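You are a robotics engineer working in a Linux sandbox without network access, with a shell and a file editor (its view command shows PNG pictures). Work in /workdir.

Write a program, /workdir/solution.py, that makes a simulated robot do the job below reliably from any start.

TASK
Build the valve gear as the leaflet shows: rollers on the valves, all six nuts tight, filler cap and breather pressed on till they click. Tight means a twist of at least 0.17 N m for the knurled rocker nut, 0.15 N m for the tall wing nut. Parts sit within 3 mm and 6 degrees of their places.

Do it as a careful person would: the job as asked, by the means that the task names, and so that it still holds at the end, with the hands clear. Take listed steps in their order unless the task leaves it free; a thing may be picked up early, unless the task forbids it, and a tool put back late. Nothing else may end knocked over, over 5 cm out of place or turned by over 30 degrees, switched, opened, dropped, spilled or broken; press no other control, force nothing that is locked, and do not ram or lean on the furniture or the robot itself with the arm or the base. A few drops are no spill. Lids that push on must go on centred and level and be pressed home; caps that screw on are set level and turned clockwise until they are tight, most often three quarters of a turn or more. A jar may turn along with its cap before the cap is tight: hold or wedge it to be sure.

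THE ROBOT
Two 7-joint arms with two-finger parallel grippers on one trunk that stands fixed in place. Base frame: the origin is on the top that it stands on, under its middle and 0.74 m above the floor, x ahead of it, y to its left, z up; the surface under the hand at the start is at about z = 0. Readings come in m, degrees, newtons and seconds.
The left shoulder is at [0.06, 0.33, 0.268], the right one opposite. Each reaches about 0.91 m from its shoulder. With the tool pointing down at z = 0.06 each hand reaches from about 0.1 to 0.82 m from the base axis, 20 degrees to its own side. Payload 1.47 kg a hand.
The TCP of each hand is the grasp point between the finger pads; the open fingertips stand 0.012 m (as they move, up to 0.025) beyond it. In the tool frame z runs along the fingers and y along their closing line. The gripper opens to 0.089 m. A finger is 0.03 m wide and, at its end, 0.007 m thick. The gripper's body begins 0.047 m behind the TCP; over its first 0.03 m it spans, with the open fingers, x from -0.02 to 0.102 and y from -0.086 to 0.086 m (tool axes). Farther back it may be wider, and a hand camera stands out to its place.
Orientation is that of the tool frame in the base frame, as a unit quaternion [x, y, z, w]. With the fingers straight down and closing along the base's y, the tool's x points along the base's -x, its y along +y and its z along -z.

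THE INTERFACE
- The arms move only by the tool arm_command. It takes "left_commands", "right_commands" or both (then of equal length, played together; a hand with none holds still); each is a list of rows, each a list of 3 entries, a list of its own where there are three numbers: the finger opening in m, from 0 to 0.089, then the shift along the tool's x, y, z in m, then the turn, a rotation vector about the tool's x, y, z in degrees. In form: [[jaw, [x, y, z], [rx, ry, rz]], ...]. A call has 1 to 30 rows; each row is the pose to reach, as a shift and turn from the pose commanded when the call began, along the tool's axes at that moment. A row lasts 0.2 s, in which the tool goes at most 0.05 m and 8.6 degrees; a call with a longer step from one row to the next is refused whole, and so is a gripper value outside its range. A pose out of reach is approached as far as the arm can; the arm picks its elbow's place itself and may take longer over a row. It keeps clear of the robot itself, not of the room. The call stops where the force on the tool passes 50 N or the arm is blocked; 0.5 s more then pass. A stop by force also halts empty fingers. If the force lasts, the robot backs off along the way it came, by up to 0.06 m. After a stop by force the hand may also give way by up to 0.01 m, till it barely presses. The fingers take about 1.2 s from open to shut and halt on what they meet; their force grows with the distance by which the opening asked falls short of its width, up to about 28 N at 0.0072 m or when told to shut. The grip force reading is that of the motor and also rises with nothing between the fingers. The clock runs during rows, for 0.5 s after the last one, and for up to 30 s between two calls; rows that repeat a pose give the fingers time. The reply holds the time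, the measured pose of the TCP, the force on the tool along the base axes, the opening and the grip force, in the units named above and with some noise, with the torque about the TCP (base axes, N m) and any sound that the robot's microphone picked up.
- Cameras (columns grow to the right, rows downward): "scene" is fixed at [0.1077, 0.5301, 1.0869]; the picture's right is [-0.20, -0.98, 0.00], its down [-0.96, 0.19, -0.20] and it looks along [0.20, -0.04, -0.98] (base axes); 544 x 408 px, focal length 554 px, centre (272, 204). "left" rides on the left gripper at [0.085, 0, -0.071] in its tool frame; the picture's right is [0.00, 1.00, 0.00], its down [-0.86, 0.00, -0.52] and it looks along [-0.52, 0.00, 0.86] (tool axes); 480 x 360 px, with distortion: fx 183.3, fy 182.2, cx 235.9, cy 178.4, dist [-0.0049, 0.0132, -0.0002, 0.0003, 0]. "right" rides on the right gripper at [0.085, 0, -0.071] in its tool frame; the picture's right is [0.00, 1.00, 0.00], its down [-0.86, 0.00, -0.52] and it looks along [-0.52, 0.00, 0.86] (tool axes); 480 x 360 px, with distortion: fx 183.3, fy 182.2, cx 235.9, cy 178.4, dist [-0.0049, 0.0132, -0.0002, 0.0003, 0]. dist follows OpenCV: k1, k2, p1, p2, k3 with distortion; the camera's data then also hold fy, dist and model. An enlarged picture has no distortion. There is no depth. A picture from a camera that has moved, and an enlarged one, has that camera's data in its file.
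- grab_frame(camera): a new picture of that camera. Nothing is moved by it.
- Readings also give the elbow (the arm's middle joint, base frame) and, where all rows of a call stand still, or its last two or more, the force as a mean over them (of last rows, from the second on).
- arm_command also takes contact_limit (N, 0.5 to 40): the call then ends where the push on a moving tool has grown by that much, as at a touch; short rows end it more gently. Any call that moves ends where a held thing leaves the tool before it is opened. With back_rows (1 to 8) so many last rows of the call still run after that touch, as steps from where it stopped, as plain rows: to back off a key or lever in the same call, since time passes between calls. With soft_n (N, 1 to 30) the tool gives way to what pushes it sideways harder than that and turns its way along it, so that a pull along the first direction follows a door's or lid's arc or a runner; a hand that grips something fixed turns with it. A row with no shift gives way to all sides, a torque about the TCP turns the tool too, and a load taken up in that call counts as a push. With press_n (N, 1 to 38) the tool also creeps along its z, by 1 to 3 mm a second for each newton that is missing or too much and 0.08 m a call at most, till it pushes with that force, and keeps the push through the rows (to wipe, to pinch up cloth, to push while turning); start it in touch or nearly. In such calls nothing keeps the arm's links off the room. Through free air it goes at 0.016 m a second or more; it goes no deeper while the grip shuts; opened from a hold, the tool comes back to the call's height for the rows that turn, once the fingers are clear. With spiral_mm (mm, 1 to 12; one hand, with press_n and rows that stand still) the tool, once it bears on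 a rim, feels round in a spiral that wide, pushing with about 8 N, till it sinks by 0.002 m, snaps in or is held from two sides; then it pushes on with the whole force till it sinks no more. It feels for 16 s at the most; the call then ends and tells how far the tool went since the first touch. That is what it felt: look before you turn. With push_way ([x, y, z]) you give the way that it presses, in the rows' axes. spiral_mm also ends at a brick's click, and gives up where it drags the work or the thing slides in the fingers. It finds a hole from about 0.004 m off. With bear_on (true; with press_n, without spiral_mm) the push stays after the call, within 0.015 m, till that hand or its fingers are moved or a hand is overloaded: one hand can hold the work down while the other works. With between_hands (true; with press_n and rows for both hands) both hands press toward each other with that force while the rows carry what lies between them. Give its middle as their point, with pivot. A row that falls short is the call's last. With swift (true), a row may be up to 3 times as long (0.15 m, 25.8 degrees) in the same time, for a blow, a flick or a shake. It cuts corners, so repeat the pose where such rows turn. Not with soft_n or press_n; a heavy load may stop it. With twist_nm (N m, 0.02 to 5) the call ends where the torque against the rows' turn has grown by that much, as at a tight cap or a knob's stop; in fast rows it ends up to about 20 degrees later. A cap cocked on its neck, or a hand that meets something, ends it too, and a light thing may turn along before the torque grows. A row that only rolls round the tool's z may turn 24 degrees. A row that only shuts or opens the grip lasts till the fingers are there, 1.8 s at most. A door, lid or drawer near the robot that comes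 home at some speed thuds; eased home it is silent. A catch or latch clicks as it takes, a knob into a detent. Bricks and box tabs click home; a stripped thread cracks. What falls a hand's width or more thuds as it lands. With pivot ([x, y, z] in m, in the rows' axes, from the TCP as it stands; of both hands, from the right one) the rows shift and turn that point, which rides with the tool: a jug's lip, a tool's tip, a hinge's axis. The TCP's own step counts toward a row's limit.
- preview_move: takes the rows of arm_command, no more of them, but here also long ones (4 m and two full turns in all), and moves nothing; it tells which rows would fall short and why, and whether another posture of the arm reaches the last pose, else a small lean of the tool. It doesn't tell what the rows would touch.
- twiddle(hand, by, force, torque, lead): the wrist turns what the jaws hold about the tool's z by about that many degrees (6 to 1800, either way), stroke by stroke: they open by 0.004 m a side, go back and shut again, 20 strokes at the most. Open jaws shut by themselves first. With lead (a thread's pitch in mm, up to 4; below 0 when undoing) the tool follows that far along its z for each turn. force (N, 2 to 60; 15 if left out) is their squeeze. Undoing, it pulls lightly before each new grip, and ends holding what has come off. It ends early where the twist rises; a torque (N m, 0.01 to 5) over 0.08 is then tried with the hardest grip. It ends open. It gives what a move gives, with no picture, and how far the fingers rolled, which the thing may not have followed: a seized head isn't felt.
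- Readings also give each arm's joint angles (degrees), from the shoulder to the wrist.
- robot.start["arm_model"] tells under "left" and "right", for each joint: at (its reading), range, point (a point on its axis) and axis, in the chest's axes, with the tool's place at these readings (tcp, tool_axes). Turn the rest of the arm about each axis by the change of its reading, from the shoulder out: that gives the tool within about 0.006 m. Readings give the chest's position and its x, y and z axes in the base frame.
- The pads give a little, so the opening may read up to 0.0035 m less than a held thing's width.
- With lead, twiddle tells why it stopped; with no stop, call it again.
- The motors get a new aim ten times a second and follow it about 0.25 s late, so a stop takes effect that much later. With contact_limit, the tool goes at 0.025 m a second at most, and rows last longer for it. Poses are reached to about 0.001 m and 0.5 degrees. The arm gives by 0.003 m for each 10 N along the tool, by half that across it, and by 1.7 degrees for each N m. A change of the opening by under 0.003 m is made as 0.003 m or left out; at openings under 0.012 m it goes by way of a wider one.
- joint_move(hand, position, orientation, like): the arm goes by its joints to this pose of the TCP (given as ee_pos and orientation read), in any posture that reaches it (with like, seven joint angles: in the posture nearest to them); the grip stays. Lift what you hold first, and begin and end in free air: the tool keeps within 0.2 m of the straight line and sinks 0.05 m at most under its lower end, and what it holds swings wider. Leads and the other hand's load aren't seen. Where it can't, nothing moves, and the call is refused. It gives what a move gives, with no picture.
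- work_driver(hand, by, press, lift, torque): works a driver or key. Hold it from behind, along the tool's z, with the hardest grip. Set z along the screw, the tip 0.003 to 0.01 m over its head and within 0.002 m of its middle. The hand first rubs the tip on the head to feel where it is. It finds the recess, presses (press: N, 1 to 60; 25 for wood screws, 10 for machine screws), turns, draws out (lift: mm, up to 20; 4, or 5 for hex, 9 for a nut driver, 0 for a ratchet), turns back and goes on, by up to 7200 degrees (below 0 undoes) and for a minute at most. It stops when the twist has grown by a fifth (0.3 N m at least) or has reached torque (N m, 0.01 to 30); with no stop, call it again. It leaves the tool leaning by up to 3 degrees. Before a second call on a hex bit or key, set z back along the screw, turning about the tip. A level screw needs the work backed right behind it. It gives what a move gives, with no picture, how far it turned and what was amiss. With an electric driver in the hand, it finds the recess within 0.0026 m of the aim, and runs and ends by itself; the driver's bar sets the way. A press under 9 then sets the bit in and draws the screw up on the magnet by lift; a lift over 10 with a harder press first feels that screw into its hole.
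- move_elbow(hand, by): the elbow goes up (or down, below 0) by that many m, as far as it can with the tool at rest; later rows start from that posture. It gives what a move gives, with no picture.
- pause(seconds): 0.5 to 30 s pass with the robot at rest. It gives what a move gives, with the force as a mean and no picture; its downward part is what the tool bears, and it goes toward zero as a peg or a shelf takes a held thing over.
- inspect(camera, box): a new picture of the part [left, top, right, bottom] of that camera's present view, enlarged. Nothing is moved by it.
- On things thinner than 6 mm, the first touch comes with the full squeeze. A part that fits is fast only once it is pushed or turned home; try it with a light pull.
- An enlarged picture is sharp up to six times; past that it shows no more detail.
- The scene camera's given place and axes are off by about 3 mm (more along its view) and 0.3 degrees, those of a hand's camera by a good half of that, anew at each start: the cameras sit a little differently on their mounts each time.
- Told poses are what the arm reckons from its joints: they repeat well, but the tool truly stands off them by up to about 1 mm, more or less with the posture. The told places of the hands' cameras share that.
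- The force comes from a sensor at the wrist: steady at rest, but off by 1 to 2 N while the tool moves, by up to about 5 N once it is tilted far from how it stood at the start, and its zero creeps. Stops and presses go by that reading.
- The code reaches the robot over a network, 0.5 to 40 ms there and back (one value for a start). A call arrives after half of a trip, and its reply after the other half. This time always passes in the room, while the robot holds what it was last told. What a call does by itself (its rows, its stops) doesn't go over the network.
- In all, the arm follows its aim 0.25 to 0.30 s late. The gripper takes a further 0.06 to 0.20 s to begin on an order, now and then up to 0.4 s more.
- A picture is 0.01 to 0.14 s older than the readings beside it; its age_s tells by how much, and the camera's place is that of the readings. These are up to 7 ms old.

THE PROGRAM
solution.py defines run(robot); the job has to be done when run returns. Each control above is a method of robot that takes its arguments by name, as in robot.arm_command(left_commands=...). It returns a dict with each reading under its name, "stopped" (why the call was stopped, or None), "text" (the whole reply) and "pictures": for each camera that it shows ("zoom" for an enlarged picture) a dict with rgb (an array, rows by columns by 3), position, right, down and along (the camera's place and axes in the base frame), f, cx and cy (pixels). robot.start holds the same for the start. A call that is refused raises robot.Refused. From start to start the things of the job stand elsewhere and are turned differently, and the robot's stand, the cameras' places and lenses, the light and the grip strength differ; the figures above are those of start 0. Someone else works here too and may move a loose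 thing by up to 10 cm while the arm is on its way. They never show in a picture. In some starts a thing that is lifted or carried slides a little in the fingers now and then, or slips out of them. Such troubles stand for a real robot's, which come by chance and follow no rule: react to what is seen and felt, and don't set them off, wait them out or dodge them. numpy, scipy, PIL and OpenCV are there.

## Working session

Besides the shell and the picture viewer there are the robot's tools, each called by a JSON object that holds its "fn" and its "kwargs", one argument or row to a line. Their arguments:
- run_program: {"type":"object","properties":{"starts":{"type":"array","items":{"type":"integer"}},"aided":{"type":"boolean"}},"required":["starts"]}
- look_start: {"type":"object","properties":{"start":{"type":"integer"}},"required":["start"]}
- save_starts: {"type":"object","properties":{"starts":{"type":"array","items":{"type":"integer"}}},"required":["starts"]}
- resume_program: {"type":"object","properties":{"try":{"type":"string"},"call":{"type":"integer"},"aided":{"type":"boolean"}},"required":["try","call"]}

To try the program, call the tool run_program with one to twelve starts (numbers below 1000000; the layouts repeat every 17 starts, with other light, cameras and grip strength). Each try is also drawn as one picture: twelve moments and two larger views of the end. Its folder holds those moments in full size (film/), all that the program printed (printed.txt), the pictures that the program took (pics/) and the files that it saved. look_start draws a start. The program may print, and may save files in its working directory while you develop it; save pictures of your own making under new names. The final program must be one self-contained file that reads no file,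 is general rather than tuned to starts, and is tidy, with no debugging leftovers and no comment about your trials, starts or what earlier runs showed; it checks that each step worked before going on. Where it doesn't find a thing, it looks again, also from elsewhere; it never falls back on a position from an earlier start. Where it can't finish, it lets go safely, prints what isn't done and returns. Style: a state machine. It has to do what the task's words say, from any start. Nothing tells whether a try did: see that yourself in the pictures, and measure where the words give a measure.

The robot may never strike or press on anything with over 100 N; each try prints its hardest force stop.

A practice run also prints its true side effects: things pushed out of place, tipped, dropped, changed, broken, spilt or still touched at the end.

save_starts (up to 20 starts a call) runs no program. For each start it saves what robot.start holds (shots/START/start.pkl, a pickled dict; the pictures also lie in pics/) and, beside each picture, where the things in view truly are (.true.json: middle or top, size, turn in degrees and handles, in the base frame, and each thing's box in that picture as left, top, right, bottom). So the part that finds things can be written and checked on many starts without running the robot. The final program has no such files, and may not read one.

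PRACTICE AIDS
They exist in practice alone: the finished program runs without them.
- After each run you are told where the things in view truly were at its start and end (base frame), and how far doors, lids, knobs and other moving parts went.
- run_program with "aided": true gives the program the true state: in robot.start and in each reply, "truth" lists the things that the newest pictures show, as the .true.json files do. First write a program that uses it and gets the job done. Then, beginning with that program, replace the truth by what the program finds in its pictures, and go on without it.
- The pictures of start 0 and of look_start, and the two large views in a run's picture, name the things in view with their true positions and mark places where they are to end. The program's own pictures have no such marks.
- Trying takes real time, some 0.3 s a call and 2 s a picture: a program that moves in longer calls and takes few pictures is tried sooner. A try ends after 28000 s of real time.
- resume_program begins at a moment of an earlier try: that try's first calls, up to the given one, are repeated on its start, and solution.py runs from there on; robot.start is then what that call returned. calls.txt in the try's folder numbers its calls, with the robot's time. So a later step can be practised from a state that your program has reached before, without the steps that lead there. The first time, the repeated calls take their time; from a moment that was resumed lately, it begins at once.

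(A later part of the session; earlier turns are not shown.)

{"fn": "run_program", "kwargs": {
  "starts": [136,137,138,139,140,141,142,143,144,146],
  "aided": true
}}

```text
start 136: the program ran to its end; ended at 1806 s after 925 calls; force stops 0; side effects: none; picture: runs/042_start136/film.png
truly, at the start (base frame, m): pushrod middle [0.326, 0.33, 0.039], turned -90.0 degrees; rocker arm middle [0.149, 0.518, 0.01], turned 73.0 degrees; pushrod middle [0.326, 0.29, 0.039], turned -90.0 degrees; rocker arm middle [0.169, 0.434, 0.01], turned 106.0 degrees; pushrod middle [0.326, 0.25, 0.039], turned -90.0 degrees; rocker arm middle [0.347, 0.757, 0.018], turned -178.0 degrees; pushrod middle [0.326, 0.21, 0.039], turned -90.0 degrees; rocker arm middle [0.16, 0.661, 0.01], turned -102.0 degrees; pushrod guide middle [0.419, 0.496, 0.005], turned -39.0 degrees; pushrod guide middle [0.485, 0.507, 0.005], turned -98.0 degrees; cork gasket middle [0.45, 0.677, 0.014], turned -90.0 degrees; clear rocker cover middle [0.449, 0.33, 0.043], turned 81.0 degrees; knurled rocker nut middle [0.165, 0.588, 0.008], turned -62.0 degrees; knurled rocker nut middle [0.124, 0.716, 0.008], turned -72.0 degrees; knurled rocker nut middle [0.277, 0.734, 0.012], turned -64.0 degrees; knurled rocker nut middle [0.274, 0.68, 0.012], turned 73.0 degrees
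truly, at the end (base frame, m): rocker arm middle [0.29, 0.512, 0.088], turned -90.0 degrees; pushrod middle [0.315, 0.473, 0.049], turned 9.0 degrees; rocker arm middle [0.291, 0.432, 0.088], turned -90.0 degrees; rocker arm middle [0.291, 0.552, 0.088], turned -90.0 degrees; pushrod middle [0.315, 0.433, 0.049], turned 61.0 degrees; rocker arm middle [0.291, 0.473, 0.088], turned -90.0 degrees; pushrod guide middle [0.316, 0.533, 0.055], turned -90.0 degrees; pushrod guide middle [0.316, 0.453, 0.055], turned 90.0 degrees; cork gasket middle [0.45, 0.677, 0.014], turned -90.0 degrees; clear rocker cover middle [0.449, 0.33, 0.043], turned 81.0 degrees; knurled rocker nut middle [0.29, 0.432, 0.101], turned -100.0 degrees; knurled rocker nut middle [0.31, 0.622, 0.011], turned -44.0 degrees; knurled rocker nut middle [0.161, 0.772, 0.008], turned -45.0 degrees; knurled rocker nut middle [0.29, 0.473, 0.101], turned 34.0 degrees; tall wing nut middle [0.254, 0.325, 0.062], turned -90.0 degrees; tall wing nut middle [0.254, 0.215, 0.062], turned -90.0 degrees
Setback in FIT: dropped on purpose
Setback in FIT: dropped on purpose
Setback in FIT: dropped on purpose
Setback in FIT: dropped on purpose
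Setback in FIT: dropped on purpose
Setback in FIT: dropped on purpose

start 137: the program ran to its end; ended at 2854 s after 1504 calls; force stops 0; side effects: none; picture: runs/042_start137/film.png
truly, at the start (base frame, m): pushrod middle [0.326, 0.231, 0.039], turned -90.0 degrees; rocker arm middle [0.295, 0.718, 0.01], turned -92.0 degrees; pushrod middle [0.326, 0.191, 0.039], turned -90.0 degrees; rocker arm middle [0.117, 0.477, 0.01], turned -42.0 degrees; pushrod middle [0.326, 0.151, 0.039], turned -90.0 degrees; rocker arm middle [0.273, 0.643, 0.014], turned -26.0 degrees; pushrod middle [0.326, 0.111, 0.039], turned -90.0 degrees; rocker arm middle [0.145, 0.717, 0.01], turned -107.0 degrees; pushrod guide middle [0.135, 0.243, 0.005], turned -96.0 degrees; pushrod guide middle [0.386, 0.439, 0.005], turned 122.0 degrees; cork gasket middle [0.424, 0.613, 0.01], turned -84.0 degrees; clear rocker cover middle [0.448, 0.2, 0.043], turned -87.0 degrees; knurled rocker nut middle [0.054, 0.604, 0.008], turned -79.0 degrees; knurled rocker nut middle [0.419, 0.356, 0.008], turned -93.0 degrees; knurled rocker nut middle [0.164, 0.309, 0.008], turned 62.0 degrees; knurled rocker nut middle [0.183, 0.398, 0.008], turned -103.0 degrees
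truly, at the end (base frame, m): pushrod middle [0.309, 0.287, 0.013], turned -65.0 degrees; rocker arm middle [0.29, 0.413, 0.088], turned -90.0 degrees; pushrod middle [0.315, 0.413, 0.049], turned -27.0 degrees; rocker arm middle [0.29, 0.333, 0.088], turned -90.0 degrees; pushrod middle [0.315, 0.373, 0.049], turned -19.0 degrees; rocker arm middle [0.291, 0.453, 0.088], turned -90.0 degrees; pushrod middle [0.315, 0.333, 0.049], turned 116.0 degrees; rocker arm middle [0.291, 0.373, 0.088], turned -90.0 degrees; pushrod guide middle [0.316, 0.433, 0.055], turned 90.0 degrees; pushrod guide middle [0.316, 0.353, 0.055], turned 90.0 degrees; cork gasket middle [0.424, 0.613, 0.01], turned -84.0 degrees; clear rocker cover middle [0.448, 0.2, 0.043], turned -87.0 degrees; knurled rocker nut middle [0.29, 0.373, 0.101], turned -36.0 degrees; knurled rocker nut middle [0.29, 0.333, 0.101], turned -44.0 degrees; knurled rocker nut middle [0.164, 0.309, 0.008], turned 64.0 degrees; knurled rocker nut middle [0.146, 0.322, 0.01], turned 120.0 degrees
Setback in FIT: dropped on purpose
Setback in FIT: dropped on purpose
Setback in IDENTIFY: no pushrod is in sight
Setback in IDENTIFY: no pushrod is in sight
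Setback in IDENTIFY: no pushrod is in sight
Setback in IDENTIFY: no pushrod is in sight
Setback in IDENTIFY: no pushrod is in sight
Setback in FIT: dropped on purpose
Setback in FIT: the arm fell short by 0.076 m: stopped in row 7 (left hand): the held thing left the tool; the commanded pose is now the measured one
Setback in FIT: dropped on purpose
Setback in PICK: the fingers were stopped 0.014 m short of the knurled nut
Setback in FIT: dropped on purpose
Setback in PICK: the arm fell short by 0.056 m: None
Setback in PICK: the arm fell short by 0.066 m: None
Setback in PICK: the arm fell short by 0.058 m: None

start 138: the program ran to its end; ended at 1575 s after 754 calls; force stops 0; side effects: none; picture: runs/042_start138/film.png
truly, at the start (base frame, m): pushrod middle [0.276, -0.119, 0.039], turned -90.0 degrees; rocker arm middle [0.277, 0.358, 0.01], turned -94.0 degrees; pushrod middle [0.276, -0.159, 0.039], turned -90.0 degrees; rocker arm middle [0.17, 0.225, 0.013], turned -75.0 degrees; pushrod middle [0.276, -0.199, 0.039], turned -90.0 degrees; rocker arm middle [0.129, -0.033, 0.01], turned -75.0 degrees; pushrod middle [0.276, -0.239, 0.039], turned -90.0 degrees; rocker arm middle [0.098, 0.131, 0.01], turned -65.0 degrees; pushrod guide middle [0.364, 0.035, 0.005], turned 7.0 degrees; pushrod guide middle [0.475, -0.232, 0.005], turned 86.0 degrees; cork gasket middle [0.4, 0.228, 0.014], turned -90.0 degrees; clear rocker cover middle [0.352, -0.117, 0.043], turned 94.0 degrees; knurled rocker nut middle [0.385, 0.079, 0.008], turned -38.0 degrees; knurled rocker nut middle [0.175, 0.277, 0.012], turned 60.0 degrees; knurled rocker nut middle [0.017, 0.099, 0.008], turned 54.0 degrees; knurled rocker nut middle [0.167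, 0.335, 0.008], turned -95.0 degrees
truly, at the end (base frame, m): pushrod middle [0.264, 0.103, 0.049], turned 157.0 degrees; rocker arm middle [0.241, 0.062, 0.088], turned -90.0 degrees; pushrod middle [0.265, 0.062, 0.049], turned -113.0 degrees; rocker arm middle [0.241, 0.102, 0.088], turned -90.0 degrees; pushrod middle [0.265, 0.023, 0.049], turned -158.0 degrees; rocker arm middle [0.241, -0.018, 0.088], turned -90.0 degrees; pushrod middle [0.265, -0.017, 0.049], turned 101.0 degrees; rocker arm middle [0.24, 0.023, 0.088], turned -90.0 degrees; pushrod guide middle [0.266, 0.002, 0.055], turned 90.0 degrees; pushrod guide middle [0.265, 0.083, 0.055], turned -90.0 degrees; cork gasket middle [0.401, 0.228, 0.014], turned -90.0 degrees; clear rocker cover middle [0.366, -0.183, 0.043], turned 94.0 degrees; knurled rocker nut middle [0.24, 0.023, 0.101], turned 3.0 degrees; knurled rocker nut middle [0.24, -0.017, 0.101], turned 140.0 degrees; knurled rocker nut middle [0.017, 0.099, 0.008], turned 54.0 degrees; knurled rocker nut middle [0.41, 0.053, 0.008], turned 147.0 degrees
Setback in FIT: dropped on purpose
Setback in FIT: dropped on purpose
Setback in FIT: dropped on purpose
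Setback in FIT: dropped on purpose

start 139: the program ran to its end; ended at 2718 s after 1405 calls; force stops 0; side effects: none; picture: runs/042_start139/film.png
truly, at the start (base frame, m): pushrod middle [0.326, 0.33, 0.039], turned -90.0 degrees; rocker arm middle [0.281, 0.738, 0.017], turned -81.0 degrees; pushrod middle [0.326, 0.29, 0.039], turned -90.0 degrees; rocker arm middle [0.127, 0.668, 0.01], turned 58.0 degrees; pushrod middle [0.326, 0.25, 0.039], turned -90.0 degrees; rocker arm middle [0.343, 0.618, 0.013], turned -108.0 degrees; pushrod middle [0.326, 0.21, 0.039], turned -90.0 degrees; rocker arm middle [0.156, 0.764, 0.01], turned 42.0 degrees; pushrod guide middle [0.38, 0.499, 0.005], turned -157.0 degrees; pushrod guide middle [0.473, 0.514, 0.005], turned -66.0 degrees; cork gasket middle [0.45, 0.677, 0.014], turned -90.0 degrees; clear rocker cover middle [0.431, 0.335, 0.043], turned -82.0 degrees; knurled rocker nut middle [0.368, 0.549, 0.008], turned -126.0 degrees; knurled rocker nut middle [0.075, 0.567, 0.008], turned -60.0 degrees; knurled rocker nut middle [0.173, 0.511, 0.008], turned -45.0 degrees; knurled rocker nut middle [0.402, 0.815, 0.008], turned -80.0 degrees
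truly, at the end (base frame, m): rocker arm middle [0.29, 0.433, 0.088], turned -90.0 degrees; rocker arm middle [0.29, 0.473, 0.088], turned -88.0 degrees; pushrod middle [0.25, 0.337, 0.026], turned -97.0 degrees; rocker arm middle [0.291, 0.512, 0.088], turned -94.0 degrees; pushrod middle [0.315, 0.432, 0.049], turned -3.0 degrees; rocker arm middle [0.291, 0.553, 0.088], turned -90.0 degrees; pushrod guide middle [0.315, 0.532, 0.055], turned 90.0 degrees; pushrod guide middle [0.316, 0.453, 0.055], turned -90.0 degrees; cork gasket middle [0.45, 0.677, 0.014], turned -90.0 degrees; clear rocker cover middle [0.431, 0.335, 0.043], turned -82.0 degrees; knurled rocker nut middle [0.17, 0.584, 0.008], turned -67.0 degrees; knurled rocker nut middle [0.29, 0.473, 0.101], turned 69.0 degrees; knurled rocker nut middle [0.088, 0.396, 0.011], turned 21.0 degrees; knurled rocker nut middle [0.29, 0.433, 0.101], turned -90.0 degrees; tall wing nut middle [0.254, 0.325, 0.062], turned -90.0 degrees; tall wing nut middle [0.254, 0.215, 0.062], turned -90.0 degrees
Setback in FIT: dropped on purpose
Setback in IDENTIFY: no pushrod is in sight
Setback in IDENTIFY: no pushrod is in sight
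Setback in IDENTIFY: no pushrod is in sight
Setback in IDENTIFY: no pushrod is in sight
Setback in IDENTIFY: no pushrod is in sight
Setback in IDENTIFY: no pushrod is in sight
Setback in FIT: dropped on purpose
Setback in FIT: dropped on purpose
Setback in FIT: dropped on purpose
Setback in PICK: the knurled nut is no longer where it was
Setback in FIT: dropped on purpose
Setback in PICK: the fingers were stopped 0.015 m short of the knurled nut

start 140: the program ran to its end; ended at 1491 s after 709 calls; force stops 0; side effects: none; picture: runs/042_start140/film.png
truly, at the start (base frame, m): pushrod middle [0.276, 0.281, 0.039], turned -90.0 degrees; rocker arm middle [0.113, 0.696, 0.01], turned 74.0 degrees; pushrod middle [0.276, 0.241, 0.039], turned -90.0 degrees; rocker arm middle [0.191, 0.761, 0.01], turned 86.0 degrees; pushrod middle [0.276, 0.201, 0.039], turned -90.0 degrees; rocker arm middle [0.411, 0.418, 0.011], turned -110.0 degrees; pushrod middle [0.276, 0.161, 0.039], turned -90.0 degrees; rocker arm middle [0.068, 0.502, 0.01], turned 109.0 degrees; pushrod guide middle [0.359, 0.441, 0.005], turned -116.0 degrees; pushrod guide middle [0.437, 0.421, 0.005], turned -117.0 degrees; cork gasket middle [0.392, 0.575, 0.01], turned 79.0 degrees; clear rocker cover middle [0.412, 0.253, 0.043], turned -90.0 degrees; knurled rocker nut middle [0.329, 0.725, 0.011], turned 90.0 degrees; knurled rocker nut middle [0.125, 0.401, 0.008], turned -98.0 degrees; knurled rocker nut middle [0.302, 0.442, 0.008], turned 173.0 degrees; knurled rocker nut middle [0.048, 0.591, 0.008], turned 157.0 degrees
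truly, at the end (base frame, m): pushrod middle [0.265, 0.503, 0.049], turned -72.0 degrees; rocker arm middle [0.24, 0.383, 0.088], turned -90.0 degrees; pushrod middle [0.265, 0.463, 0.049], turned 108.0 degrees; rocker arm middle [0.24, 0.503, 0.088], turned -90.0 degrees; pushrod middle [0.265, 0.423, 0.049], turned -133.0 degrees; rocker arm middle [0.24, 0.463, 0.088], turned -90.0 degrees; pushrod middle [0.265, 0.383, 0.049], turned 89.0 degrees; rocker arm middle [0.241, 0.423, 0.088], turned -88.0 degrees; pushrod guide middle [0.265, 0.403, 0.055], turned -90.0 degrees; pushrod guide middle [0.265, 0.482, 0.055], turned 90.0 degrees; cork gasket middle [0.392, 0.575, 0.01], turned 79.0 degrees; clear rocker cover middle [0.412, 0.253, 0.043], turned -90.0 degrees; knurled rocker nut middle [0.24, 0.423, 0.101], turned -135.0 degrees; knurled rocker nut middle [0.125, 0.401, 0.008], turned -98.0 degrees; knurled rocker nut middle [0.256, 0.397, 0.067], turned 118.0 degrees; knurled rocker nut middle [0.24, 0.383, 0.101], turned 145.0 degrees
Setback in FIT: dropped on purpose
Setback in FIT: the arm fell short by 0.126 m: stopped in row 9 (left hand): the held thing left the tool; the commanded pose is now the measured one
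Setback in FIT: dropped on purpose
Setback in FASTEN: the knurled nut is not tight yet: the wrist has no room to roll
Setback in PICK: the arm fell short by 0.030 m: None
Setback in FIT: dropped on purpose

start 141: the program ran to its end; ended at 1801 s after 971 calls; force stops 0; side effects: none; picture: runs/042_start141/film.png
truly, at the start (base frame, m): pushrod middle [0.326, 0.03, 0.039], turned -90.0 degrees; rocker arm middle [0.224, 0.223, 0.013], turned -19.0 degrees; pushrod middle [0.326, -0.01, 0.039], turned -90.0 degrees; rocker arm middle [0.328, 0.435, 0.018], turned -90.0 degrees; pushrod middle [0.326, -0.05, 0.039], turned -90.0 degrees; rocker arm middle [0.116, 0.237, 0.01], turned -57.0 degrees; pushrod middle [0.326, -0.09, 0.039], turned -90.0 degrees; rocker arm middle [0.089, 0.123, 0.01], turned -34.0 degrees; pushrod guide middle [0.461, 0.208, 0.005], turned -2.0 degrees; pushrod guide middle [0.375, 0.238, 0.005], turned 175.0 degrees; cork gasket middle [0.45, 0.377, 0.014], turned -90.0 degrees; clear rocker cover middle [0.439, 0.035, 0.043], turned -91.0 degrees; knurled rocker nut middle [0.276, 0.384, 0.012], turned 23.0 degrees; knurled rocker nut middle [0.366, 0.186, 0.008], turned 67.0 degrees; knurled rocker nut middle [0.181, 0.378, 0.008], turned 175.0 degrees; tall wing nut middle [0.254, 0.025, 0.062], turned -90.0 degrees
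truly, at the end (base frame, m): pushrod middle [0.315, 0.253, 0.049], turned -38.0 degrees; rocker arm middle [0.291, 0.172, 0.088], turned -90.0 degrees; pushrod middle [0.315, 0.213, 0.049], turned -109.0 degrees; rocker arm middle [0.291, 0.132, 0.088], turned -90.0 degrees; pushrod middle [0.315, 0.173, 0.049], turned -111.0 degrees; rocker arm middle [0.29, 0.253, 0.088], turned -90.0 degrees; pushrod middle [0.316, 0.133, 0.049], turned -153.0 degrees; rocker arm middle [0.29, 0.212, 0.088], turned -90.0 degrees; pushrod guide middle [0.316, 0.153, 0.055], turned 90.0 degrees; pushrod guide middle [0.315, 0.233, 0.055], turned 90.0 degrees; cork gasket middle [0.45, 0.377, 0.014], turned -90.0 degrees; clear rocker cover middle [0.403, -0.052, 0.043], turned -90.0 degrees; knurled rocker nut middle [0.274, 0.195, 0.062], turned 16.0 degrees; knurled rocker nut middle [0.29, 0.173, 0.101], turned 57.0 degrees; knurled rocker nut middle [0.29, 0.132, 0.101], turned -106.0 degrees; knurled rocker nut middle [0.181, 0.378, 0.008], turned 175.0 degrees
Setback in FIT: dropped on purpose
Setback in FIT: dropped on purpose
Setback in PICK: the fingers were stopped 0.010 m short of the pushrod
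Setback in PICK: the fingers were stopped 0.007 m short of the pushrod
Setback in PICK: the fingers were stopped 0.007 m short of the pushrod
Setback in PICK: the fingers were stopped 0.004 m short of the pushrod
Setback in PICK: the fingers were stopped 0.014 m short of the pushrod
Setback in FIT: dropped on purpose
Setback in FIT: dropped on purpose
Setback in FIT: dropped on purpose
Setback in FIT: dropped on purpose
Setback in IDENTIFY: the camera cannot be brought there

start 142: the program ran to its end; ended at 1842 s after 922 calls; force stops 0; side effects: none; picture: runs/042_start142/film.png
truly, at the start (base frame, m): pushrod middle [0.326, 0.231, 0.039], turned -90.0 degrees; rocker arm middle [0.35, 0.696, 0.013], turned -179.0 degrees; pushrod middle [0.326, 0.191, 0.039], turned -90.0 degrees; rocker arm middle [0.155, 0.692, 0.01], turned -39.0 degrees; pushrod middle [0.326, 0.151, 0.039], turned -90.0 degrees; rocker arm middle [0.134, 0.527, 0.01], turned -136.0 degrees; pushrod middle [0.326, 0.111, 0.039], turned -90.0 degrees; rocker arm middle [0.265, 0.531, 0.012], turned 79.0 degrees; pushrod guide middle [0.187, 0.305, 0.005], turned 141.0 degrees; pushrod guide middle [0.49, 0.419, 0.005], turned 56.0 degrees; cork gasket middle [0.45, 0.578, 0.014], turned -90.0 degrees; clear rocker cover middle [0.426, 0.177, 0.043], turned -76.0 degrees; knurled rocker nut middle [0.333, 0.523, 0.008], turned -83.0 degrees; knurled rocker nut middle [0.141, 0.629, 0.008], turned -49.0 degrees; knurled rocker nut middle [0.267, 0.586, 0.012], turned -87.0 degrees; knurled rocker nut middle [0.365, 0.478, 0.008], turned 90.0 degrees
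truly, at the end (base frame, m): pushrod middle [0.315, 0.372, 0.049], turned 151.0 degrees; rocker arm middle [0.29, 0.452, 0.088], turned -90.0 degrees; pushrod middle [0.315, 0.413, 0.049], turned 67.0 degrees; rocker arm middle [0.291, 0.373, 0.088], turned -90.0 degrees; pushrod middle [0.315, 0.453, 0.049], turned 53.0 degrees; rocker arm middle [0.29, 0.332, 0.088], turned -90.0 degrees; pushrod middle [0.315, 0.333, 0.049], turned 93.0 degrees; rocker arm middle [0.29, 0.413, 0.088], turned -90.0 degrees; pushrod guide middle [0.316, 0.353, 0.055], turned 90.0 degrees; pushrod guide middle [0.316, 0.433, 0.055], turned -90.0 degrees; cork gasket middle [0.45, 0.578, 0.014], turned -90.0 degrees; clear rocker cover middle [0.508, 0.223, 0.043], turned -88.0 degrees; knurled rocker nut middle [0.325, 0.574, 0.013], turned -71.0 degrees; knurled rocker nut middle [0.126, 0.364, 0.011], turned -168.0 degrees; knurled rocker nut middle [0.29, 0.333, 0.101], turned -74.0 degrees; knurled rocker nut middle [0.29, 0.373, 0.101], turned 73.0 degrees
Setback in FIT: dropped on purpose
Setback in FIT: the pushrod does not go home
Setback in FIT: the pushrod does not go home
Setback in FIT: dropped on purpose
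Setback in FIT: dropped on purpose
Setback in FIT: dropped on purpose
Setback in PICK: the arm fell short by 0.000 m: stopped in row 2 (left hand): the held thing left the tool; the commanded pose is now the measured one
Setback in PICK: the knurled nut is no longer where it was

start 143: the program ran to its end; ended at 1590 s after 920 calls; force stops 0; side effects: none; picture: runs/042_start143/film.png
truly, at the start (base frame, m): pushrod middle [0.326, 0.23, 0.039], turned -90.0 degrees; rocker arm middle [0.364, 0.573, 0.014], turned 149.0 degrees; pushrod middle [0.326, 0.19, 0.039], turned -90.0 degrees; rocker arm middle [0.275, 0.596, 0.016], turned -89.0 degrees; pushrod middle [0.326, 0.15, 0.039], turned -90.0 degrees; rocker arm middle [0.454, 0.352, 0.01], turned -107.0 degrees; pushrod middle [0.326, 0.11, 0.039], turned -90.0 degrees; rocker arm middle [0.461, 0.424, 0.01], turned -41.0 degrees; pushrod guide middle [0.384, 0.422, 0.005], turned -10.0 degrees; pushrod guide middle [0.143, 0.459, 0.005], turned 151.0 degrees; cork gasket middle [0.45, 0.577, 0.014], turned -90.0 degrees; clear rocker cover middle [0.409, 0.203, 0.043], turned -95.0 degrees; knurled rocker nut middle [0.153, 0.643, 0.008], turned -180.0 degrees; knurled rocker nut middle [0.242, 0.663, 0.012], turned 14.0 degrees; knurled rocker nut middle [0.178, 0.525, 0.008], turned 34.0 degrees; knurled rocker nut middle [0.161, 0.366, 0.008], turned -149.0 degrees
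truly, at the end (base frame, m): rocker arm middle [0.291, 0.453, 0.088], turned -90.0 degrees; pushrod middle [0.315, 0.372, 0.049], turned 24.0 degrees; rocker arm middle [0.291, 0.413, 0.088], turned -90.0 degrees; pushrod middle [0.315, 0.452, 0.049], turned -89.0 degrees; rocker arm middle [0.291, 0.372, 0.088], turned -90.0 degrees; pushrod middle [0.315, 0.332, 0.049], turned 49.0 degrees; rocker arm middle [0.291, 0.332, 0.088], turned -91.0 degrees; pushrod guide middle [0.316, 0.433, 0.055], turned 90.0 degrees; pushrod guide middle [0.316, 0.353, 0.055], turned 90.0 degrees; cork gasket middle [0.108, 0.671, 0.002], turned -60.0 degrees; clear rocker cover middle [0.409, 0.203, 0.043], turned -95.0 degrees; knurled rocker nut middle [0.179, 0.531, 0.023], turned -164.0 degrees; knurled rocker nut middle [0.29, 0.333, 0.101], turned 85.0 degrees; knurled rocker nut middle [0.177, 0.525, 0.008], turned 34.0 degrees; knurled rocker nut middle [0.146, 0.358, 0.008], turned -161.0 degrees; tall wing nut middle [0.254, 0.226, 0.062], turned -90.0 degrees
Setback in FIT: dropped on purpose
Setback in FIT: dropped on purpose
Setback in FIT: dropped on purpose
Setback in PICK: the fingers were stopped 0.022 m short of the knurled nut
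Setback in PICK: the arm fell short by 0.024 m: None
Setback in PICK: the fingers did not close on the knurled nut
Setback in PLAN: no grasp reaches the knurled nut
Setback in PLAN: no grasp reaches the knurled nut
Setback in PICK: the knurled nut did not come up
Setback in PLAN: no grasp reaches the knurled nut
Not done: knurled nut (1)

start 144: the program ran to its end; ended at 2012 s after 1192 calls; force stops 1, the hardest at 53 N; side effects: none; picture: runs/042_start144/film.png
truly, at the start (base frame, m): pushrod middle [0.326, 0.13, 0.039], turned -90.0 degrees; rocker arm middle [0.37, 0.624, 0.01], turned 89.0 degrees; pushrod middle [0.326, 0.09, 0.039], turned -90.0 degrees; rocker arm middle [0.183, 0.346, 0.01], turned -42.0 degrees; pushrod middle [0.326, 0.05, 0.039], turned -90.0 degrees; rocker arm middle [0.328, 0.495, 0.018], turned -90.0 degrees; pushrod middle [0.326, 0.01, 0.039], turned -90.0 degrees; rocker arm middle [0.306, 0.425, 0.014], turned -161.0 degrees; pushrod guide middle [0.366, 0.345, 0.005], turned -103.0 degrees; pushrod guide middle [0.154, 0.262, 0.005], turned -167.0 degrees; cork gasket middle [0.45, 0.477, 0.014], turned -90.0 degrees; clear rocker cover middle [0.451, 0.097, 0.043], turned -88.0 degrees; knurled rocker nut middle [0.164, 0.625, 0.008], turned -113.0 degrees; knurled rocker nut middle [0.13, 0.505, 0.008], turned -136.0 degrees; knurled rocker nut middle [0.364, 0.555, 0.012], turned -117.0 degrees; knurled rocker nut middle [0.07, 0.418, 0.008], turned 21.0 degrees
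truly, at the end (base frame, m): pushrod middle [0.315, 0.313, 0.049], turned -89.0 degrees; rocker arm middle [0.291, 0.273, 0.088], turned -90.0 degrees; pushrod middle [0.42, 0.354, 0.004], turned 95.0 degrees; rocker arm middle [0.291, 0.353, 0.088], turned -90.0 degrees; pushrod middle [0.316, 0.273, 0.049], turned -84.0 degrees; rocker arm middle [0.291, 0.312, 0.088], turned -90.0 degrees; pushrod middle [0.316, 0.233, 0.049], turned -131.0 degrees; rocker arm middle [0.291, 0.233, 0.088], turned -90.0 degrees; pushrod guide middle [0.316, 0.253, 0.055], turned -90.0 degrees; pushrod guide middle [0.316, 0.333, 0.055], turned -90.0 degrees; cork gasket middle [0.45, 0.478, 0.014], turned -90.0 degrees; clear rocker cover middle [0.451, 0.097, 0.043], turned -88.0 degrees; knurled rocker nut middle [0.119, 0.584, 0.008], turned -113.0 degrees; knurled rocker nut middle [0.29, 0.272, 0.101], turned 50.0 degrees; knurled rocker nut middle [0.364, 0.555, 0.012], turned -117.0 degrees; knurled rocker nut middle [0.29, 0.232, 0.101], turned 101.0 degrees
Setback in FIT: dropped on purpose
Setback in FIT: dropped on purpose
Setback in PICK: the arm fell short by 0.172 m: stopped in row 3 (left hand): the arm was blocked (arm near the robot's body); the commanded pose is now the measured one
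Setback in PICK: the arm fell short by 0.185 m: None
Setback in DRAG: the arm fell short by 0.165 m: None
Setback in DRAG: the arm fell short by 0.019 m: stopped in row 2 (left hand): the arm was blocked (arm near the robot's body); the commanded pose is now the measured one
Setback in DRAG: the arm fell short by 0.154 m: None
Setback in PICK: the arm fell short by 0.176 m: stopped in row 3 (left hand): the arm was blocked (arm near the robot's body); the commanded pose is now the measured one
Setback in FIT: dropped on purpose
Setback in PICK: the knurled nut is no longer where it was
Setback in FIT: dropped on purpose

start 146: the program ran to its end; ended at 2572 s after 1391 calls; force stops 0; side effects: none; picture: runs/042_start146/film.png
truly, at the start (base frame, m): pushrod middle [0.326, 0.331, 0.039], turned -90.0 degrees; rocker arm middle [0.369, 0.833, 0.01], turned 96.0 degrees; pushrod middle [0.326, 0.291, 0.039], turned -90.0 degrees; rocker arm middle [0.116, 0.781, 0.01], turned 77.0 degrees; pushrod middle [0.326, 0.251, 0.039], turned -90.0 degrees; rocker arm middle [0.284, 0.742, 0.016], turned -74.0 degrees; pushrod middle [0.326, 0.211, 0.039], turned -90.0 degrees; rocker arm middle [0.202, 0.581, 0.01], turned -23.0 degrees; pushrod guide middle [0.118, 0.574, 0.005], turned 54.0 degrees; pushrod guide middle [0.137, 0.465, 0.005], turned -77.0 degrees; cork gasket middle [0.45, 0.678, 0.014], turned -90.0 degrees; clear rocker cover middle [0.427, 0.385, 0.043], turned -81.0 degrees; knurled rocker nut middle [0.217, 0.682, 0.008], turned -91.0 degrees; knurled rocker nut middle [0.253, 0.826, 0.008], turned 104.0 degrees; knurled rocker nut middle [0.085, 0.668, 0.008], turned 124.0 degrees; knurled rocker nut middle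 [0.288, 0.629, 0.008], turned 83.0 degrees
truly, at the end (base frame, m): pushrod middle [0.315, 0.513, 0.049], turned -168.0 degrees; rocker arm middle [0.291, 0.552, 0.088], turned -90.0 degrees; rocker arm middle [0.29, 0.433, 0.088], turned -90.0 degrees; rocker arm middle [0.29, 0.473, 0.088], turned -90.0 degrees; pushrod middle [0.315, 0.433, 0.049], turned 57.0 degrees; rocker arm middle [0.291, 0.513, 0.088], turned -90.0 degrees; pushrod guide middle [0.314, 0.453, 0.055], turned 90.0 degrees; pushrod guide middle [0.316, 0.533, 0.055], turned 90.0 degrees; cork gasket middle [0.45, 0.678, 0.014], turned -90.0 degrees; clear rocker cover middle [0.427, 0.385, 0.043], turned -81.0 degrees; knurled rocker nut middle [0.29, 0.473, 0.101], turned -43.0 degrees; knurled rocker nut middle [0.253, 0.826, 0.008], turned 104.0 degrees; knurled rocker nut middle [0.29, 0.433, 0.101], turned 141.0 degrees; knurled rocker nut middle [0.288, 0.629, 0.008], turned 83.0 degrees; tall wing nut middle [0.254, 0.326, 0.062], turned -90.0 degrees; tall wing nut middle [0.254, 0.216, 0.062], turned -90.0 degrees
Setback in FIT: dropped on purpose
Setback in LAY_DOWN: the arm fell short by 0.002 m: stopped (left hand): the held thing left the tool; the commanded pose is now the measured one
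Setback in IDENTIFY: the camera cannot be brought there
Setback in IDENTIFY: the camera cannot be brought there
Setback in IDENTIFY: the camera cannot be brought there
Setback in IDENTIFY: the camera cannot be brought there
Setback in IDENTIFY: the camera cannot be brought there
Setback in IDENTIFY: the camera cannot be brought there
Setback in FIT: dropped on purpose
Setback in FIT: dropped on purpose
Setback in FIT: dropped on purpose
Setback in FIT: dropped on purpose
Setback in FIT: dropped on purpose
Setback in FIT: the arm fell short by 0.097 m: stopped in row 15 (left hand): the held thing left the tool; the commanded pose is now the measured one
Setback in FIT: dropped on purpose
Setback in FIT: dropped on purpose
```

```bash
cd /workdir; grep -c DROP runs/042*/log.txt | tr '\n' ' '; echo; grep -h DROP runs/042*/log.txt | awk '{print $3, ($4 ~ /^\(/ ? "" : $4)}' | sort | uniq -c; grep -n SKIPPED runs/042*/log.txt; echo; n=$(grep -n "DROP" runs/042_start146/log.txt | head -1 | cut -d: -f1); sed -n "$n,+60p" runs/042_start146/log.txt | cut -c1-210
```

```text
runs/042_start136/log.txt:6 runs/042_start137/log.txt:5 runs/042_start138/log.txt:4 runs/042_start139/log.txt:5 runs/042_start140/log.txt:3 runs/042_start141/log.txt:6 runs/042_start142/log.txt:4 runs/042_start143/log.txt:3 runs/042_start144/log.txt:4 runs/042_start146/log.txt:8 
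     14 knurled nut
     16 pushrod 
      7 pushrod guide
     11 rocker 
runs/042_start137/log.txt:386:SKIPPED pushrod
runs/042_start139/log.txt:452:SKIPPED pushrod
runs/042_start144/log.txt:288:SKIPPED pushrod
runs/042_start146/log.txt:374:SKIPPED pushrod

DROP way pushrod (312.2,467.2,133.2) yaw 9.1 tilt 5.8
TROUBLE FIT dropped on purpose
191 cpu43 RECOVER 10 pushrod
  holding 0.0  (317.1,461.1,211.2) yaw 129.2 tilt 5.7v
192 cpu43 IDENTIFY 10 
known: cover [425, 385, 45] 1.27; asket [449, 682, 8] 1.53; d nut [215, 680, 10] 1.41; d nut [85, 667, 10] 1.60; d nut [285, 627, 12] 1.39; ocker [202, 580, 8] 1.33; guide [118, 573, 5] 1.91; guide [137, 464, 2
192 cpu43 SEARCH 10 
   recognised [145] 27 knurled nut <(287.3,629.8,-1.6) yaw 1.6 tilt 3.7 m37 e0.90 t0.98> d nut:37
   recognised [148] 22 breather <(423.8,738.2,6.5) yaw -4.5 tilt 7.9 m67 e0.18 t0.97> ather:67 d nut:50
   recognised [149] 40 breather <(461.4,738.3,7.1) yaw -0.6 tilt 7.7 m70 e0.20 t0.92> shrod:57 d nut:41 ather:70
   recognised [150] 27 knurled nut <(218.7,683.2,3.5) yaw 12.4 tilt 2.2 m118 e0.80 t0.94> d nut:118
   recognised [152] 27 knurled nut <(289.4,629.7,0.1) yaw 3.0 tilt 5.7 m50 e0.69 t0.94> d nut:50
   recognised [155] 27 knurled nut <(215.6,686.5,1.4) yaw 25.8 tilt 5.4 m57 e0.56 t0.95> d nut:57
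  swing (106.8,864.5,248.1) yaw 86.6 tilt 24.2v [-59.  46. -52.  59.  30. 113. -15.] -> (216.4,40.4,178.8) yaw 144.1 tilt 45.6v [  69.   13.   -1.  110.   -8.  103. -157.] 1
   recognised [163] 27 knurled nut <(217.6,672.4,20.6) yaw -31.3 tilt 56.9v m79 e0.51 t0.93> d nut:79
  swing (216.4,39.3,177.9) yaw 144.2 tilt 45.5v [  66.   14.    2.  111.   -8.  100. -156.] -> (550.8,219.7,263.7) yaw 54.0 tilt 6.4v [12.  9. -1. 99.  4. 77. 64.] 1
  swing (526.5,462.2,255.8) yaw 52.1 tilt 14.4v [  0.   9. -11. 101. -10.  79.  44.] -> (13.1,177.9,255.4) yaw 97.1 tilt 12.0v [ 137.  -63.  -23.  153.  -12.   97. -136.] 1
  swing (13.3,177.2,255.8) yaw 97.0 tilt 12.1v [ 135.  -62.  -22.  153.  -11.   97. -138.] -> (572.0,738.5,254.6) yaw 52.0 tilt 12.0v [-38.  27.   0.  79.  -3.  62.  16.] 1
249 cpu56 IDENTIFY 10 
known: cover [425, 385, 45] 1.27; asket [449, 682, 8] 1.53; d nut [215, 680, 10] 1.41; d nut [85, 667, 10] 1.60; d nut [285, 627, 12] 1.39; ocker [202, 580, 8] 1.33; guide [118, 573, 5] 1.91; guide [137, 464, 2
  examined knurled nut [185, 187] <(220.1,680.9,17.5) yaw 58.4 tilt 64.6v m53 e0.25 t0.84> from (217.6,672.4,20.6) yaw 87.1 tilt 56.9v
   recognised [185, 187] 50 pushrod <(229.1,636.0,2.9) yaw 179.6 tilt 89.8v m100 e0.21 t1.00> shrod:100 d nut:100 ather:77 ocker:-51
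256 cpu65 IDENTIFY 10 
known: cover [425, 385, 45] 1.27; asket [449, 682, 8] 1.53; d nut [215, 680, 10] 1.41; d nut [85, 667, 10] 1.60; d nut [285, 627, 12] 1.39; ocker [202, 580, 8] 1.33; guide [118, 573, 5] 1.91; guide [137, 464, 2
256 cpu65 SEARCH 10 
   recognised [191] 27 knurled nut <(216.1,680.7,-1.1) yaw -6.1 tilt 3.2 m33 e0.86 t0.62> d nut:33
   recognised [192] 27 knurled nut <(287.9,627.9,-1.3) yaw -7.8 tilt 2.8 m28 e0.72 t0.94> d nut:28
  swing (214.3,180.1,226.3) yaw 138.2 tilt 28.3v [-20. -41.  45. 140.  25. 101. 149.] -> (16.8,482.3,264.6) yaw 138.2 tilt 6.1v [-109.  -63.   -0.  154.    2.   94.   29.] 1
  on head 214 pushrod <(330.9,470.5,60.2) yaw 1.0 tilt 85.0v m79 e0.38 t1.00> <(330.9,473.8,60.8) yaw 0.3 tilt 87.8v m77 e0.35 t1.00>
302 cpu71 IDENTIFY 10 
known: cover [425, 385, 45] 1.27; asket [449, 682, 8] 1.53; d nut [215, 680, 10] 1.41; d nut [85, 667, 10] 1.60; d nut [285, 627, 12] 1.39; ocker [202, 580, 8] 1.33; guide [118, 573, 5] 1.91; guide [137, 464, 2
  examined pushrod [216, 218] <(327.6,468.5,53.4) yaw 5.5 tilt 89.9v m296 e0.69 t1.00> from (332.3,400.7,54.0) yaw 91.1 tilt 85.0
  third view 220 <(334.2,398.9,53.1) yaw 120.7 tilt 89.9 m447 e0.69 t1.00>
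314 cpu73 IDENTIFY 10 
known: cover [425, 385, 45] 1.27; asket [449, 682, 8] 1.53; d nut [215, 680, 10] 1.41; d nut [85, 667, 10] 1.60; d nut [285, 627, 12] 1.39; ocker [202, 580, 8] 1.33; guide [118, 573, 5] 1.91; guide [137, 464, 2
314 cpu73 CHOOSE 10 
314 cpu73 MEASURE 10 pushrod
314 cpu73 PLAN 10 pushrod
  plan drag (330.9,443.0,81.4) yaw 109.3 tilt 0.1v [ 0.039  0.068 -0.   ] grasp 5.8 -0.5
314 cpu76 DRAG 10 pushrod
  touched [ 0.3 -0.   0.1] [ 0.2 -0.1  0.4]
  pressing [-0.3 -0.1  2.8]
  dragged [39.6 67.1 -1.6] [-0.1 -0.2 -0.3] None
332 cpu76 SEARCH 10 
   recognised [233] 55 pushrod <(366.4,525.5,9.7) yaw 56.1 tilt 84.0v m78 e0.56 t0.71> shrod:78 guide:37 ocker:22 d nut:-34 ather:-51 r cap:-70
   recognised [234] 27 knurled nut <(215.6,683.6,17.6) yaw 58.1 tilt 76.9v m82 e0.53 t0.96> d nut:82
   recognised [235] 27 knurled nut <(287.6,629.7,16.9) yaw 1.8 tilt 4.6v m50 e0.67 t1.00> d nut:50
335 cpu80 IDENTIFY 10 
known: cover [425, 385, 45] 1.27; asket [449, 682, 8] 1.53; d nut [215, 680, 10] 1.41; d nut [85, 667, 10] 1.60; d nut [285, 627, 12] 1.39; ocker [202, 580, 8] 1.33; guide [118, 573, 5] 1.91; guide [137, 464, 2
335 cpu80 CHOOSE 10 
335 cpu80 MEASURE 10 pushrod
  examined pushrod [237, 239] <(325.7,331.3,4.6) yaw 5.9 tilt 0.1 m112 e0.73 t0.94> from (325.1,331.4,4.1) yaw -0.0 tilt 0.1
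343 cpu80 PLAN 10 pushrod
  plan seat (325.7,331.1,83.4) yaw 80.9 tilt 0.1v G (0.0,0.0,78.8) yaw 75.0 tilt 0.0v w 0.008 open 0.02 0.0 0.7
343 cpu81 PICK 10 pushrod
  pre-grasp 242 <(325.4,331.9,4.6) yaw 5.9 tilt 0.2 m70 e0.69 t0.96> [-0.4  0.6  0. ]
  gripped 0.008 [-0.1  0.   0.3] [-0.5  0.3 -0.2]
  true [ 0.4 -1.2 -0.4] yaw -6 tilt 0/0.5
  hold 250 <(325.0,332.5,59.4) yaw 6.0 tilt 0.5 m64 e0.61 t0.69> [0.1 0.5 0.1] [ 0.  -0.1 -0. ] <(328.8,355.5,70.7) yaw 2.9 tilt 38.6 m78 e0.53 t0.77> [ 23.4   0.5 -11.1] [ 0.1 38.2 -0.2]
356 cpu81 FIT 10 pushrod
  true [-0.7  1.  -0.6] yaw -6 tilt 0/0.1
```

```bash
cd /workdir; n=$(grep -n "arm was blocked" runs/042_start144/log.txt | head -1 | cut -d: -f1); sed -n "$((n-8)),+50p" runs/042_start144/log.txt | cut -c1-230; grep -n "blocked" runs/042_start144/trace.txt | cut -c1-330
```

```text
  plan drag (266.2,166.4,32.7) yaw 91.5 tilt 4.0v [-0.12  0.   -0.  ] grasp None 3.5
260 cpu53 DRAG 9 pushrod
  swing (332.8,193.1,135.9) yaw -177.2 tilt 13.4v [  52.  -34.  -35.  162.  -10.   42. -149.] -> (266.2,166.4,82.7) yaw 91.5 tilt 4.0v [ 56. -12. -12. 133. 174. -55. -41.] 2
  touched [ 0.5  0.3 -0.2] [-0.1 -0.2  0. ]
  pressing [-0.6 -0.2  2.3]
  dragged [-27.5  -2.4  -0.5] [-1.2 -3.6  2.4] stopped in row 4 (left hand): the force on the tool changed by as much as was asked; the commanded pose now lies on the row's line, as far along as the tool got
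284 cpu54 SEARCH 9 
  swing (238.7,164.0,32.4) yaw 91.0 tilt 4.2v [ 53.   6.  -6. 147. 175. -24. -37.] -> (315.1,-44.3,180.6) yaw 148.8 tilt 45.0v [  63.   36.   -0.   74.  -12.  113. -159.] 2
view failed the arm fell short by 0.360 m: stopped (left hand): the arm was blocked (hand on something outside); the commanded pose is now the measured one
  swing (243.1,167.7,36.1) yaw 89.8 tilt 14.4v [ 55.  -4.  -9. 157. 170. -13. -33.] -> (334.2,-4.9,209.2) yaw -172.1 tilt 37.5v [  55.   25.    1.   88.   -9.  104. -118.] 2
   recognised [226] 72 pushrod <(563.1,-34.1,4.0) yaw 73.6 tilt 90.0 m0 e0.00 t0.00> shrod:0
  swing (480.8,-30.4,247.5) yaw -75.9 tilt 24.6v [ 56.  30. -10.  73. -14.  93. -30.] -> (3.2,622.1,238.2) yaw -125.3 tilt 23.8v [-103.  -13.    0.  128.    1.   89.  135.] 1
  swing (565.3,643.2,232.5) yaw -171.6 tilt 30.3v [-61.  33.  25.  78.  16.  80. 144.] -> (-42.6,199.3,176.0) yaw -93.6 tilt 46.1v [-160.  -54.  -12.  167.  -38.  104.  115.] 1
  swing (-43.4,197.5,175.6) yaw -93.8 tilt 46.6v [-156.  -52.  -18.  169.  -41.  102.  120.] -> (550.9,37.2,254.8) yaw -48.8 tilt 12.0v [ 30.  10.  -1. 103.   5.  55. -22.] 1
340 cpu59 IDENTIFY 9 
known: cover [454, 98, 46] 1.38; asket [453, 479, 12] 1.64; ocker [371, 624, 10] 1.44; d nut [164, 625, 10] 1.66; d nut [363, 555, 13] 1.35; d nut [131, 507, 8] 1.40; ocker [325, 495, 23] 1.44; ocker [307, 425, 12] 1.48; ather [24
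340 cpu59 SEARCH 9 
   recognised [254] 46 pushrod <(308.8,154.3,0.2) yaw -95.2 tilt 87.2 m99 e0.56 t0.88> shrod:99 guide:64 ather:63
343 cpu63 IDENTIFY 9 
known: cover [454, 98, 46] 1.38; asket [453, 479, 12] 1.64; ocker [371, 624, 10] 1.44; d nut [164, 625, 10] 1.66; d nut [363, 555, 13] 1.35; d nut [131, 507, 8] 1.40; ocker [325, 495, 23] 1.44; ocker [307, 425, 12] 1.48; ather [24
343 cpu63 CHOOSE 9 
343 cpu63 MEASURE 9 pushrod
  swing (255.0,138.6,143.1) yaw 44.6 tilt 5.9v [ 12. -37.  28. 160.  27.  58.  65.] -> (300.4,156.7,141.9) yaw 179.6 tilt 6.0v [  38.  -38.    1.  156.   -4.   57. -140.] 1
  examined pushrod [257, 261] <(239.1,158.8,4.4) yaw 85.6 tilt 89.9v m274 e0.68 t0.92> from (308.8,154.3,0.2) yaw 175.4 tilt 87.2
  third view 263 <(308.9,153.4,4.4) yaw 4.8 tilt 90.0v m386 e0.65 t0.91>
361 cpu65 PLAN 9 pushrod
  plan drag (259.2,167.0,33.6) yaw 98.6 tilt 3.7v [-0.12  0.   -0.  ] grasp None 3.7
361 cpu66 DRAG 9 pushrod
  swing (359.4,204.3,108.0) yaw -131.3 tilt 27.5v [  29.    2.  -15.  136.   16.   67. -130.] -> (259.2,167.0,83.6) yaw 98.6 tilt 3.7v [ -31.  -18.   61.  131. -165.  -61.  -60.] 2
  touched [-0.3 -0.3 -0.7] [ 0.2 -0.1  0.6]
  pressing [-0.5  0.   3.6]
  dragged [-9.5 -0.5 -0.8] [1.3 0.2 3.6] stopped in row 5 (left hand): the force on the tool changed by as much as was asked; the commanded pose now lies on the row's line, as far along as the tool got
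388 cpu67 SEARCH 9 
  swing (249.7,167.5,80.5) yaw 98.7 tilt 3.5v [ -63.  -21.   95.  142. -152.  -42.  -72.] -> (277.1,207.3,248.2) yaw 99.3 tilt 24.2v [ 12. -53.  -4. 158.  22.  74. 102.] 2
   recognised [292] 27 knurled nut <(509.3,346.8,18.2) yaw 6.7 tilt 30.8v m10 e0.36 t0.31> d nut:10
   recognised [298] 27 knurled nut <(342.6,404.2,7.9) yaw -8.2 tilt 18.4 m30 e0.51 t0.63> d nut:30
   recognised [305] 27 knurled nut <(331.8,508.5,22.6) yaw 151.7 tilt 42.4v m36 e0.23 t0.93> d nut:36
  swing (275.5,572.0,255.4) yaw 47.7 tilt 11.9v [-22. -44. -22. 150. -18.  61.  15.] -> (-137.8,318.9,222.0) yaw 3.0 tilt 30.0v [129. -37.  42. 142.  13.  97. 159.] 1
432 cpu73 IDENTIFY 9 
known: cover [454, 98, 46] 1.38; asket [453, 479, 12] 1.64; ocker [371, 624, 10] 1.44; d nut [164, 625, 10] 1.66; d nut [363, 555, 13] 1.35; d nut [131, 507, 8] 1.40; ocker [325, 495, 23] 1.44; ocker [307, 425, 12] 1.48; ather [24
  swing (-137.3,318.1,222.2) yaw 3.1 tilt 29.9v [125. -40.  44. 142.  15.  98. 156.] -> (320.0,375.1,130.0) yaw 48.1 tilt 6.1v [-11. -36.  -1. 153.   3.  69.  35.] 1
  examined knurled nut [316, 318] <(334.6,401.8,10.6) yaw 5.9 tilt 7.9v m36 e0.46 t0.50> from (342.6,404.2,7.9) yaw -111.7 tilt 18.4
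   recognised [316, 318] 50 rocker <(308.2,406.7,20.7) yaw -61.7 tilt 68.7v m64 e0.35 t0.72> ather:58 d nut:43 ocker:64 shrod:12 guide:33
444 cpu82 IDENTIFY 9 
known: cover [454, 98, 46] 1.38; asket [453, 479, 12] 1.64; ocker [371, 624, 10] 1.44; d nut [164, 625, 10] 1.66; d nut [363, 555, 13] 1.35; d nut [131, 507, 8] 1.40; ocker [325, 495, 23] 1.44; ocker [307, 425, 12] 1.48; ather [24
  examined knurled nut [320, 323] <(501.2,356.9,19.2) yaw -153.2 tilt 56.3 m-49 e0.16 t0.34> from (509.3,346.8,18.2) yaw -72.6 tilt 30.8v
   recognised [320, 323] 50 knurled nut <(497.6,371.9,0.1) yaw 17.0 tilt 35.1 m53 e0.39 t0.71> d nut:53 shrod:38 ocker:-1
458 cpu91 IDENTIFY 9 
known: cover [454, 98, 46] 1.38; asket [453, 479, 12] 1.64; ocker [371, 624, 10] 1.44; d nut [164, 625, 10] 1.66; d nut [363, 555, 13] 1.35; d nut [131, 507, 8] 1.40; ocker [325, 495, 23] 1.44; ocker [307, 425, 12] 1.48; ather [24
458 cpu91 SEARCH 9 
  swing (-32.5,588.7,224.9) yaw -35.8 tilt 29.0v [ -46.  -58.  -63.  138.  -21.   87. -119.] -> (342.3,74.0,239.6) yaw -40.0 tilt 23.1v [ 47. -25.   5. 144. -23.  54.  27.] 1
115:286.1 340 l n0 joint_move [ 59. -16. -11. 137. 173.   9. -36.] (243.1,167.7,36.1) yaw 89.8 tilt 14.4v w0.0 F[1.9, 0.5, 0.1] T[-0.08, 0.19, -0.05] q[55, -4, -9, 157, 170, -13, -33] stops so far: 2, the hardest at 53 N | stopped (left hand): the arm was blocked (hand on something outside); the commanded pose is now the measure
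364:887.8 932 l n8  (158.0,249.7,240.1) yaw -77.4 tilt 0.4v w0.07 F[0.3, 0.0, 0.5] T[-0.02, 0.03, 0.0] q[19, -40, 10, 149, -173, -72, 127] stops so far: 3, the hardest at 53 N | stopped in row 3 (left hand): the arm was blocked (arm near the robot's body); the commanded pose is now the measured one
456:920.6 966 l n1  (161.2,253.2,249.3) yaw -12.8 tilt 5.4v w0.0 F[0.3, 0.4, 0.2] T[-0.07, 0.03, 0.01] q[-22, -52, 30, 148, -161, -79, 162] stops so far: 4, the hardest at 53 N | stopped in row 1 (left hand): the arm was blocked (arm near the robot's body); the commanded pose is now the measured one
462:921.5 967 l n2  (160.8,253.2,251.5) yaw -13.3 tilt 5.4v w0.0 F[0.4, 0.4, 0.2] T[-0.07, 0.05, 0.01] q[-22, -52, 30, 148, -162, -79, 161] stops so far: 5, the hardest at 53 N | stopped in row 2 (left hand): the arm was blocked (arm near the robot's body); the commanded pose is now the measured one
463:925.9 976 l n1  (160.7,253.2,251.3) yaw -13.2 tilt 5.4v w0.0 F[0.2, 0.1, 0.2] T[-0.03, 0.03, 0.0] q[-22, -52, 30, 148, -162, -79, 161] stops so far: 6, the hardest at 53 N | stopped in row 1 (left hand): the arm was blocked (arm near the robot's body); the commanded pose is now the measured one
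494:985.6 1028 l n8  (168.6,235.9,244.4) yaw -77.5 tilt 0.2v w0.0659 F[0.1, 1.1, 0.5] T[-0.17, 0.0, 0.0] q[7, -39, 18, 146, -168, -72, 120] stops so far: 7, the hardest at 53 N | stopped in row 3 (left hand): the arm was blocked (arm near the robot's body); the commanded pose is now the measured one
```

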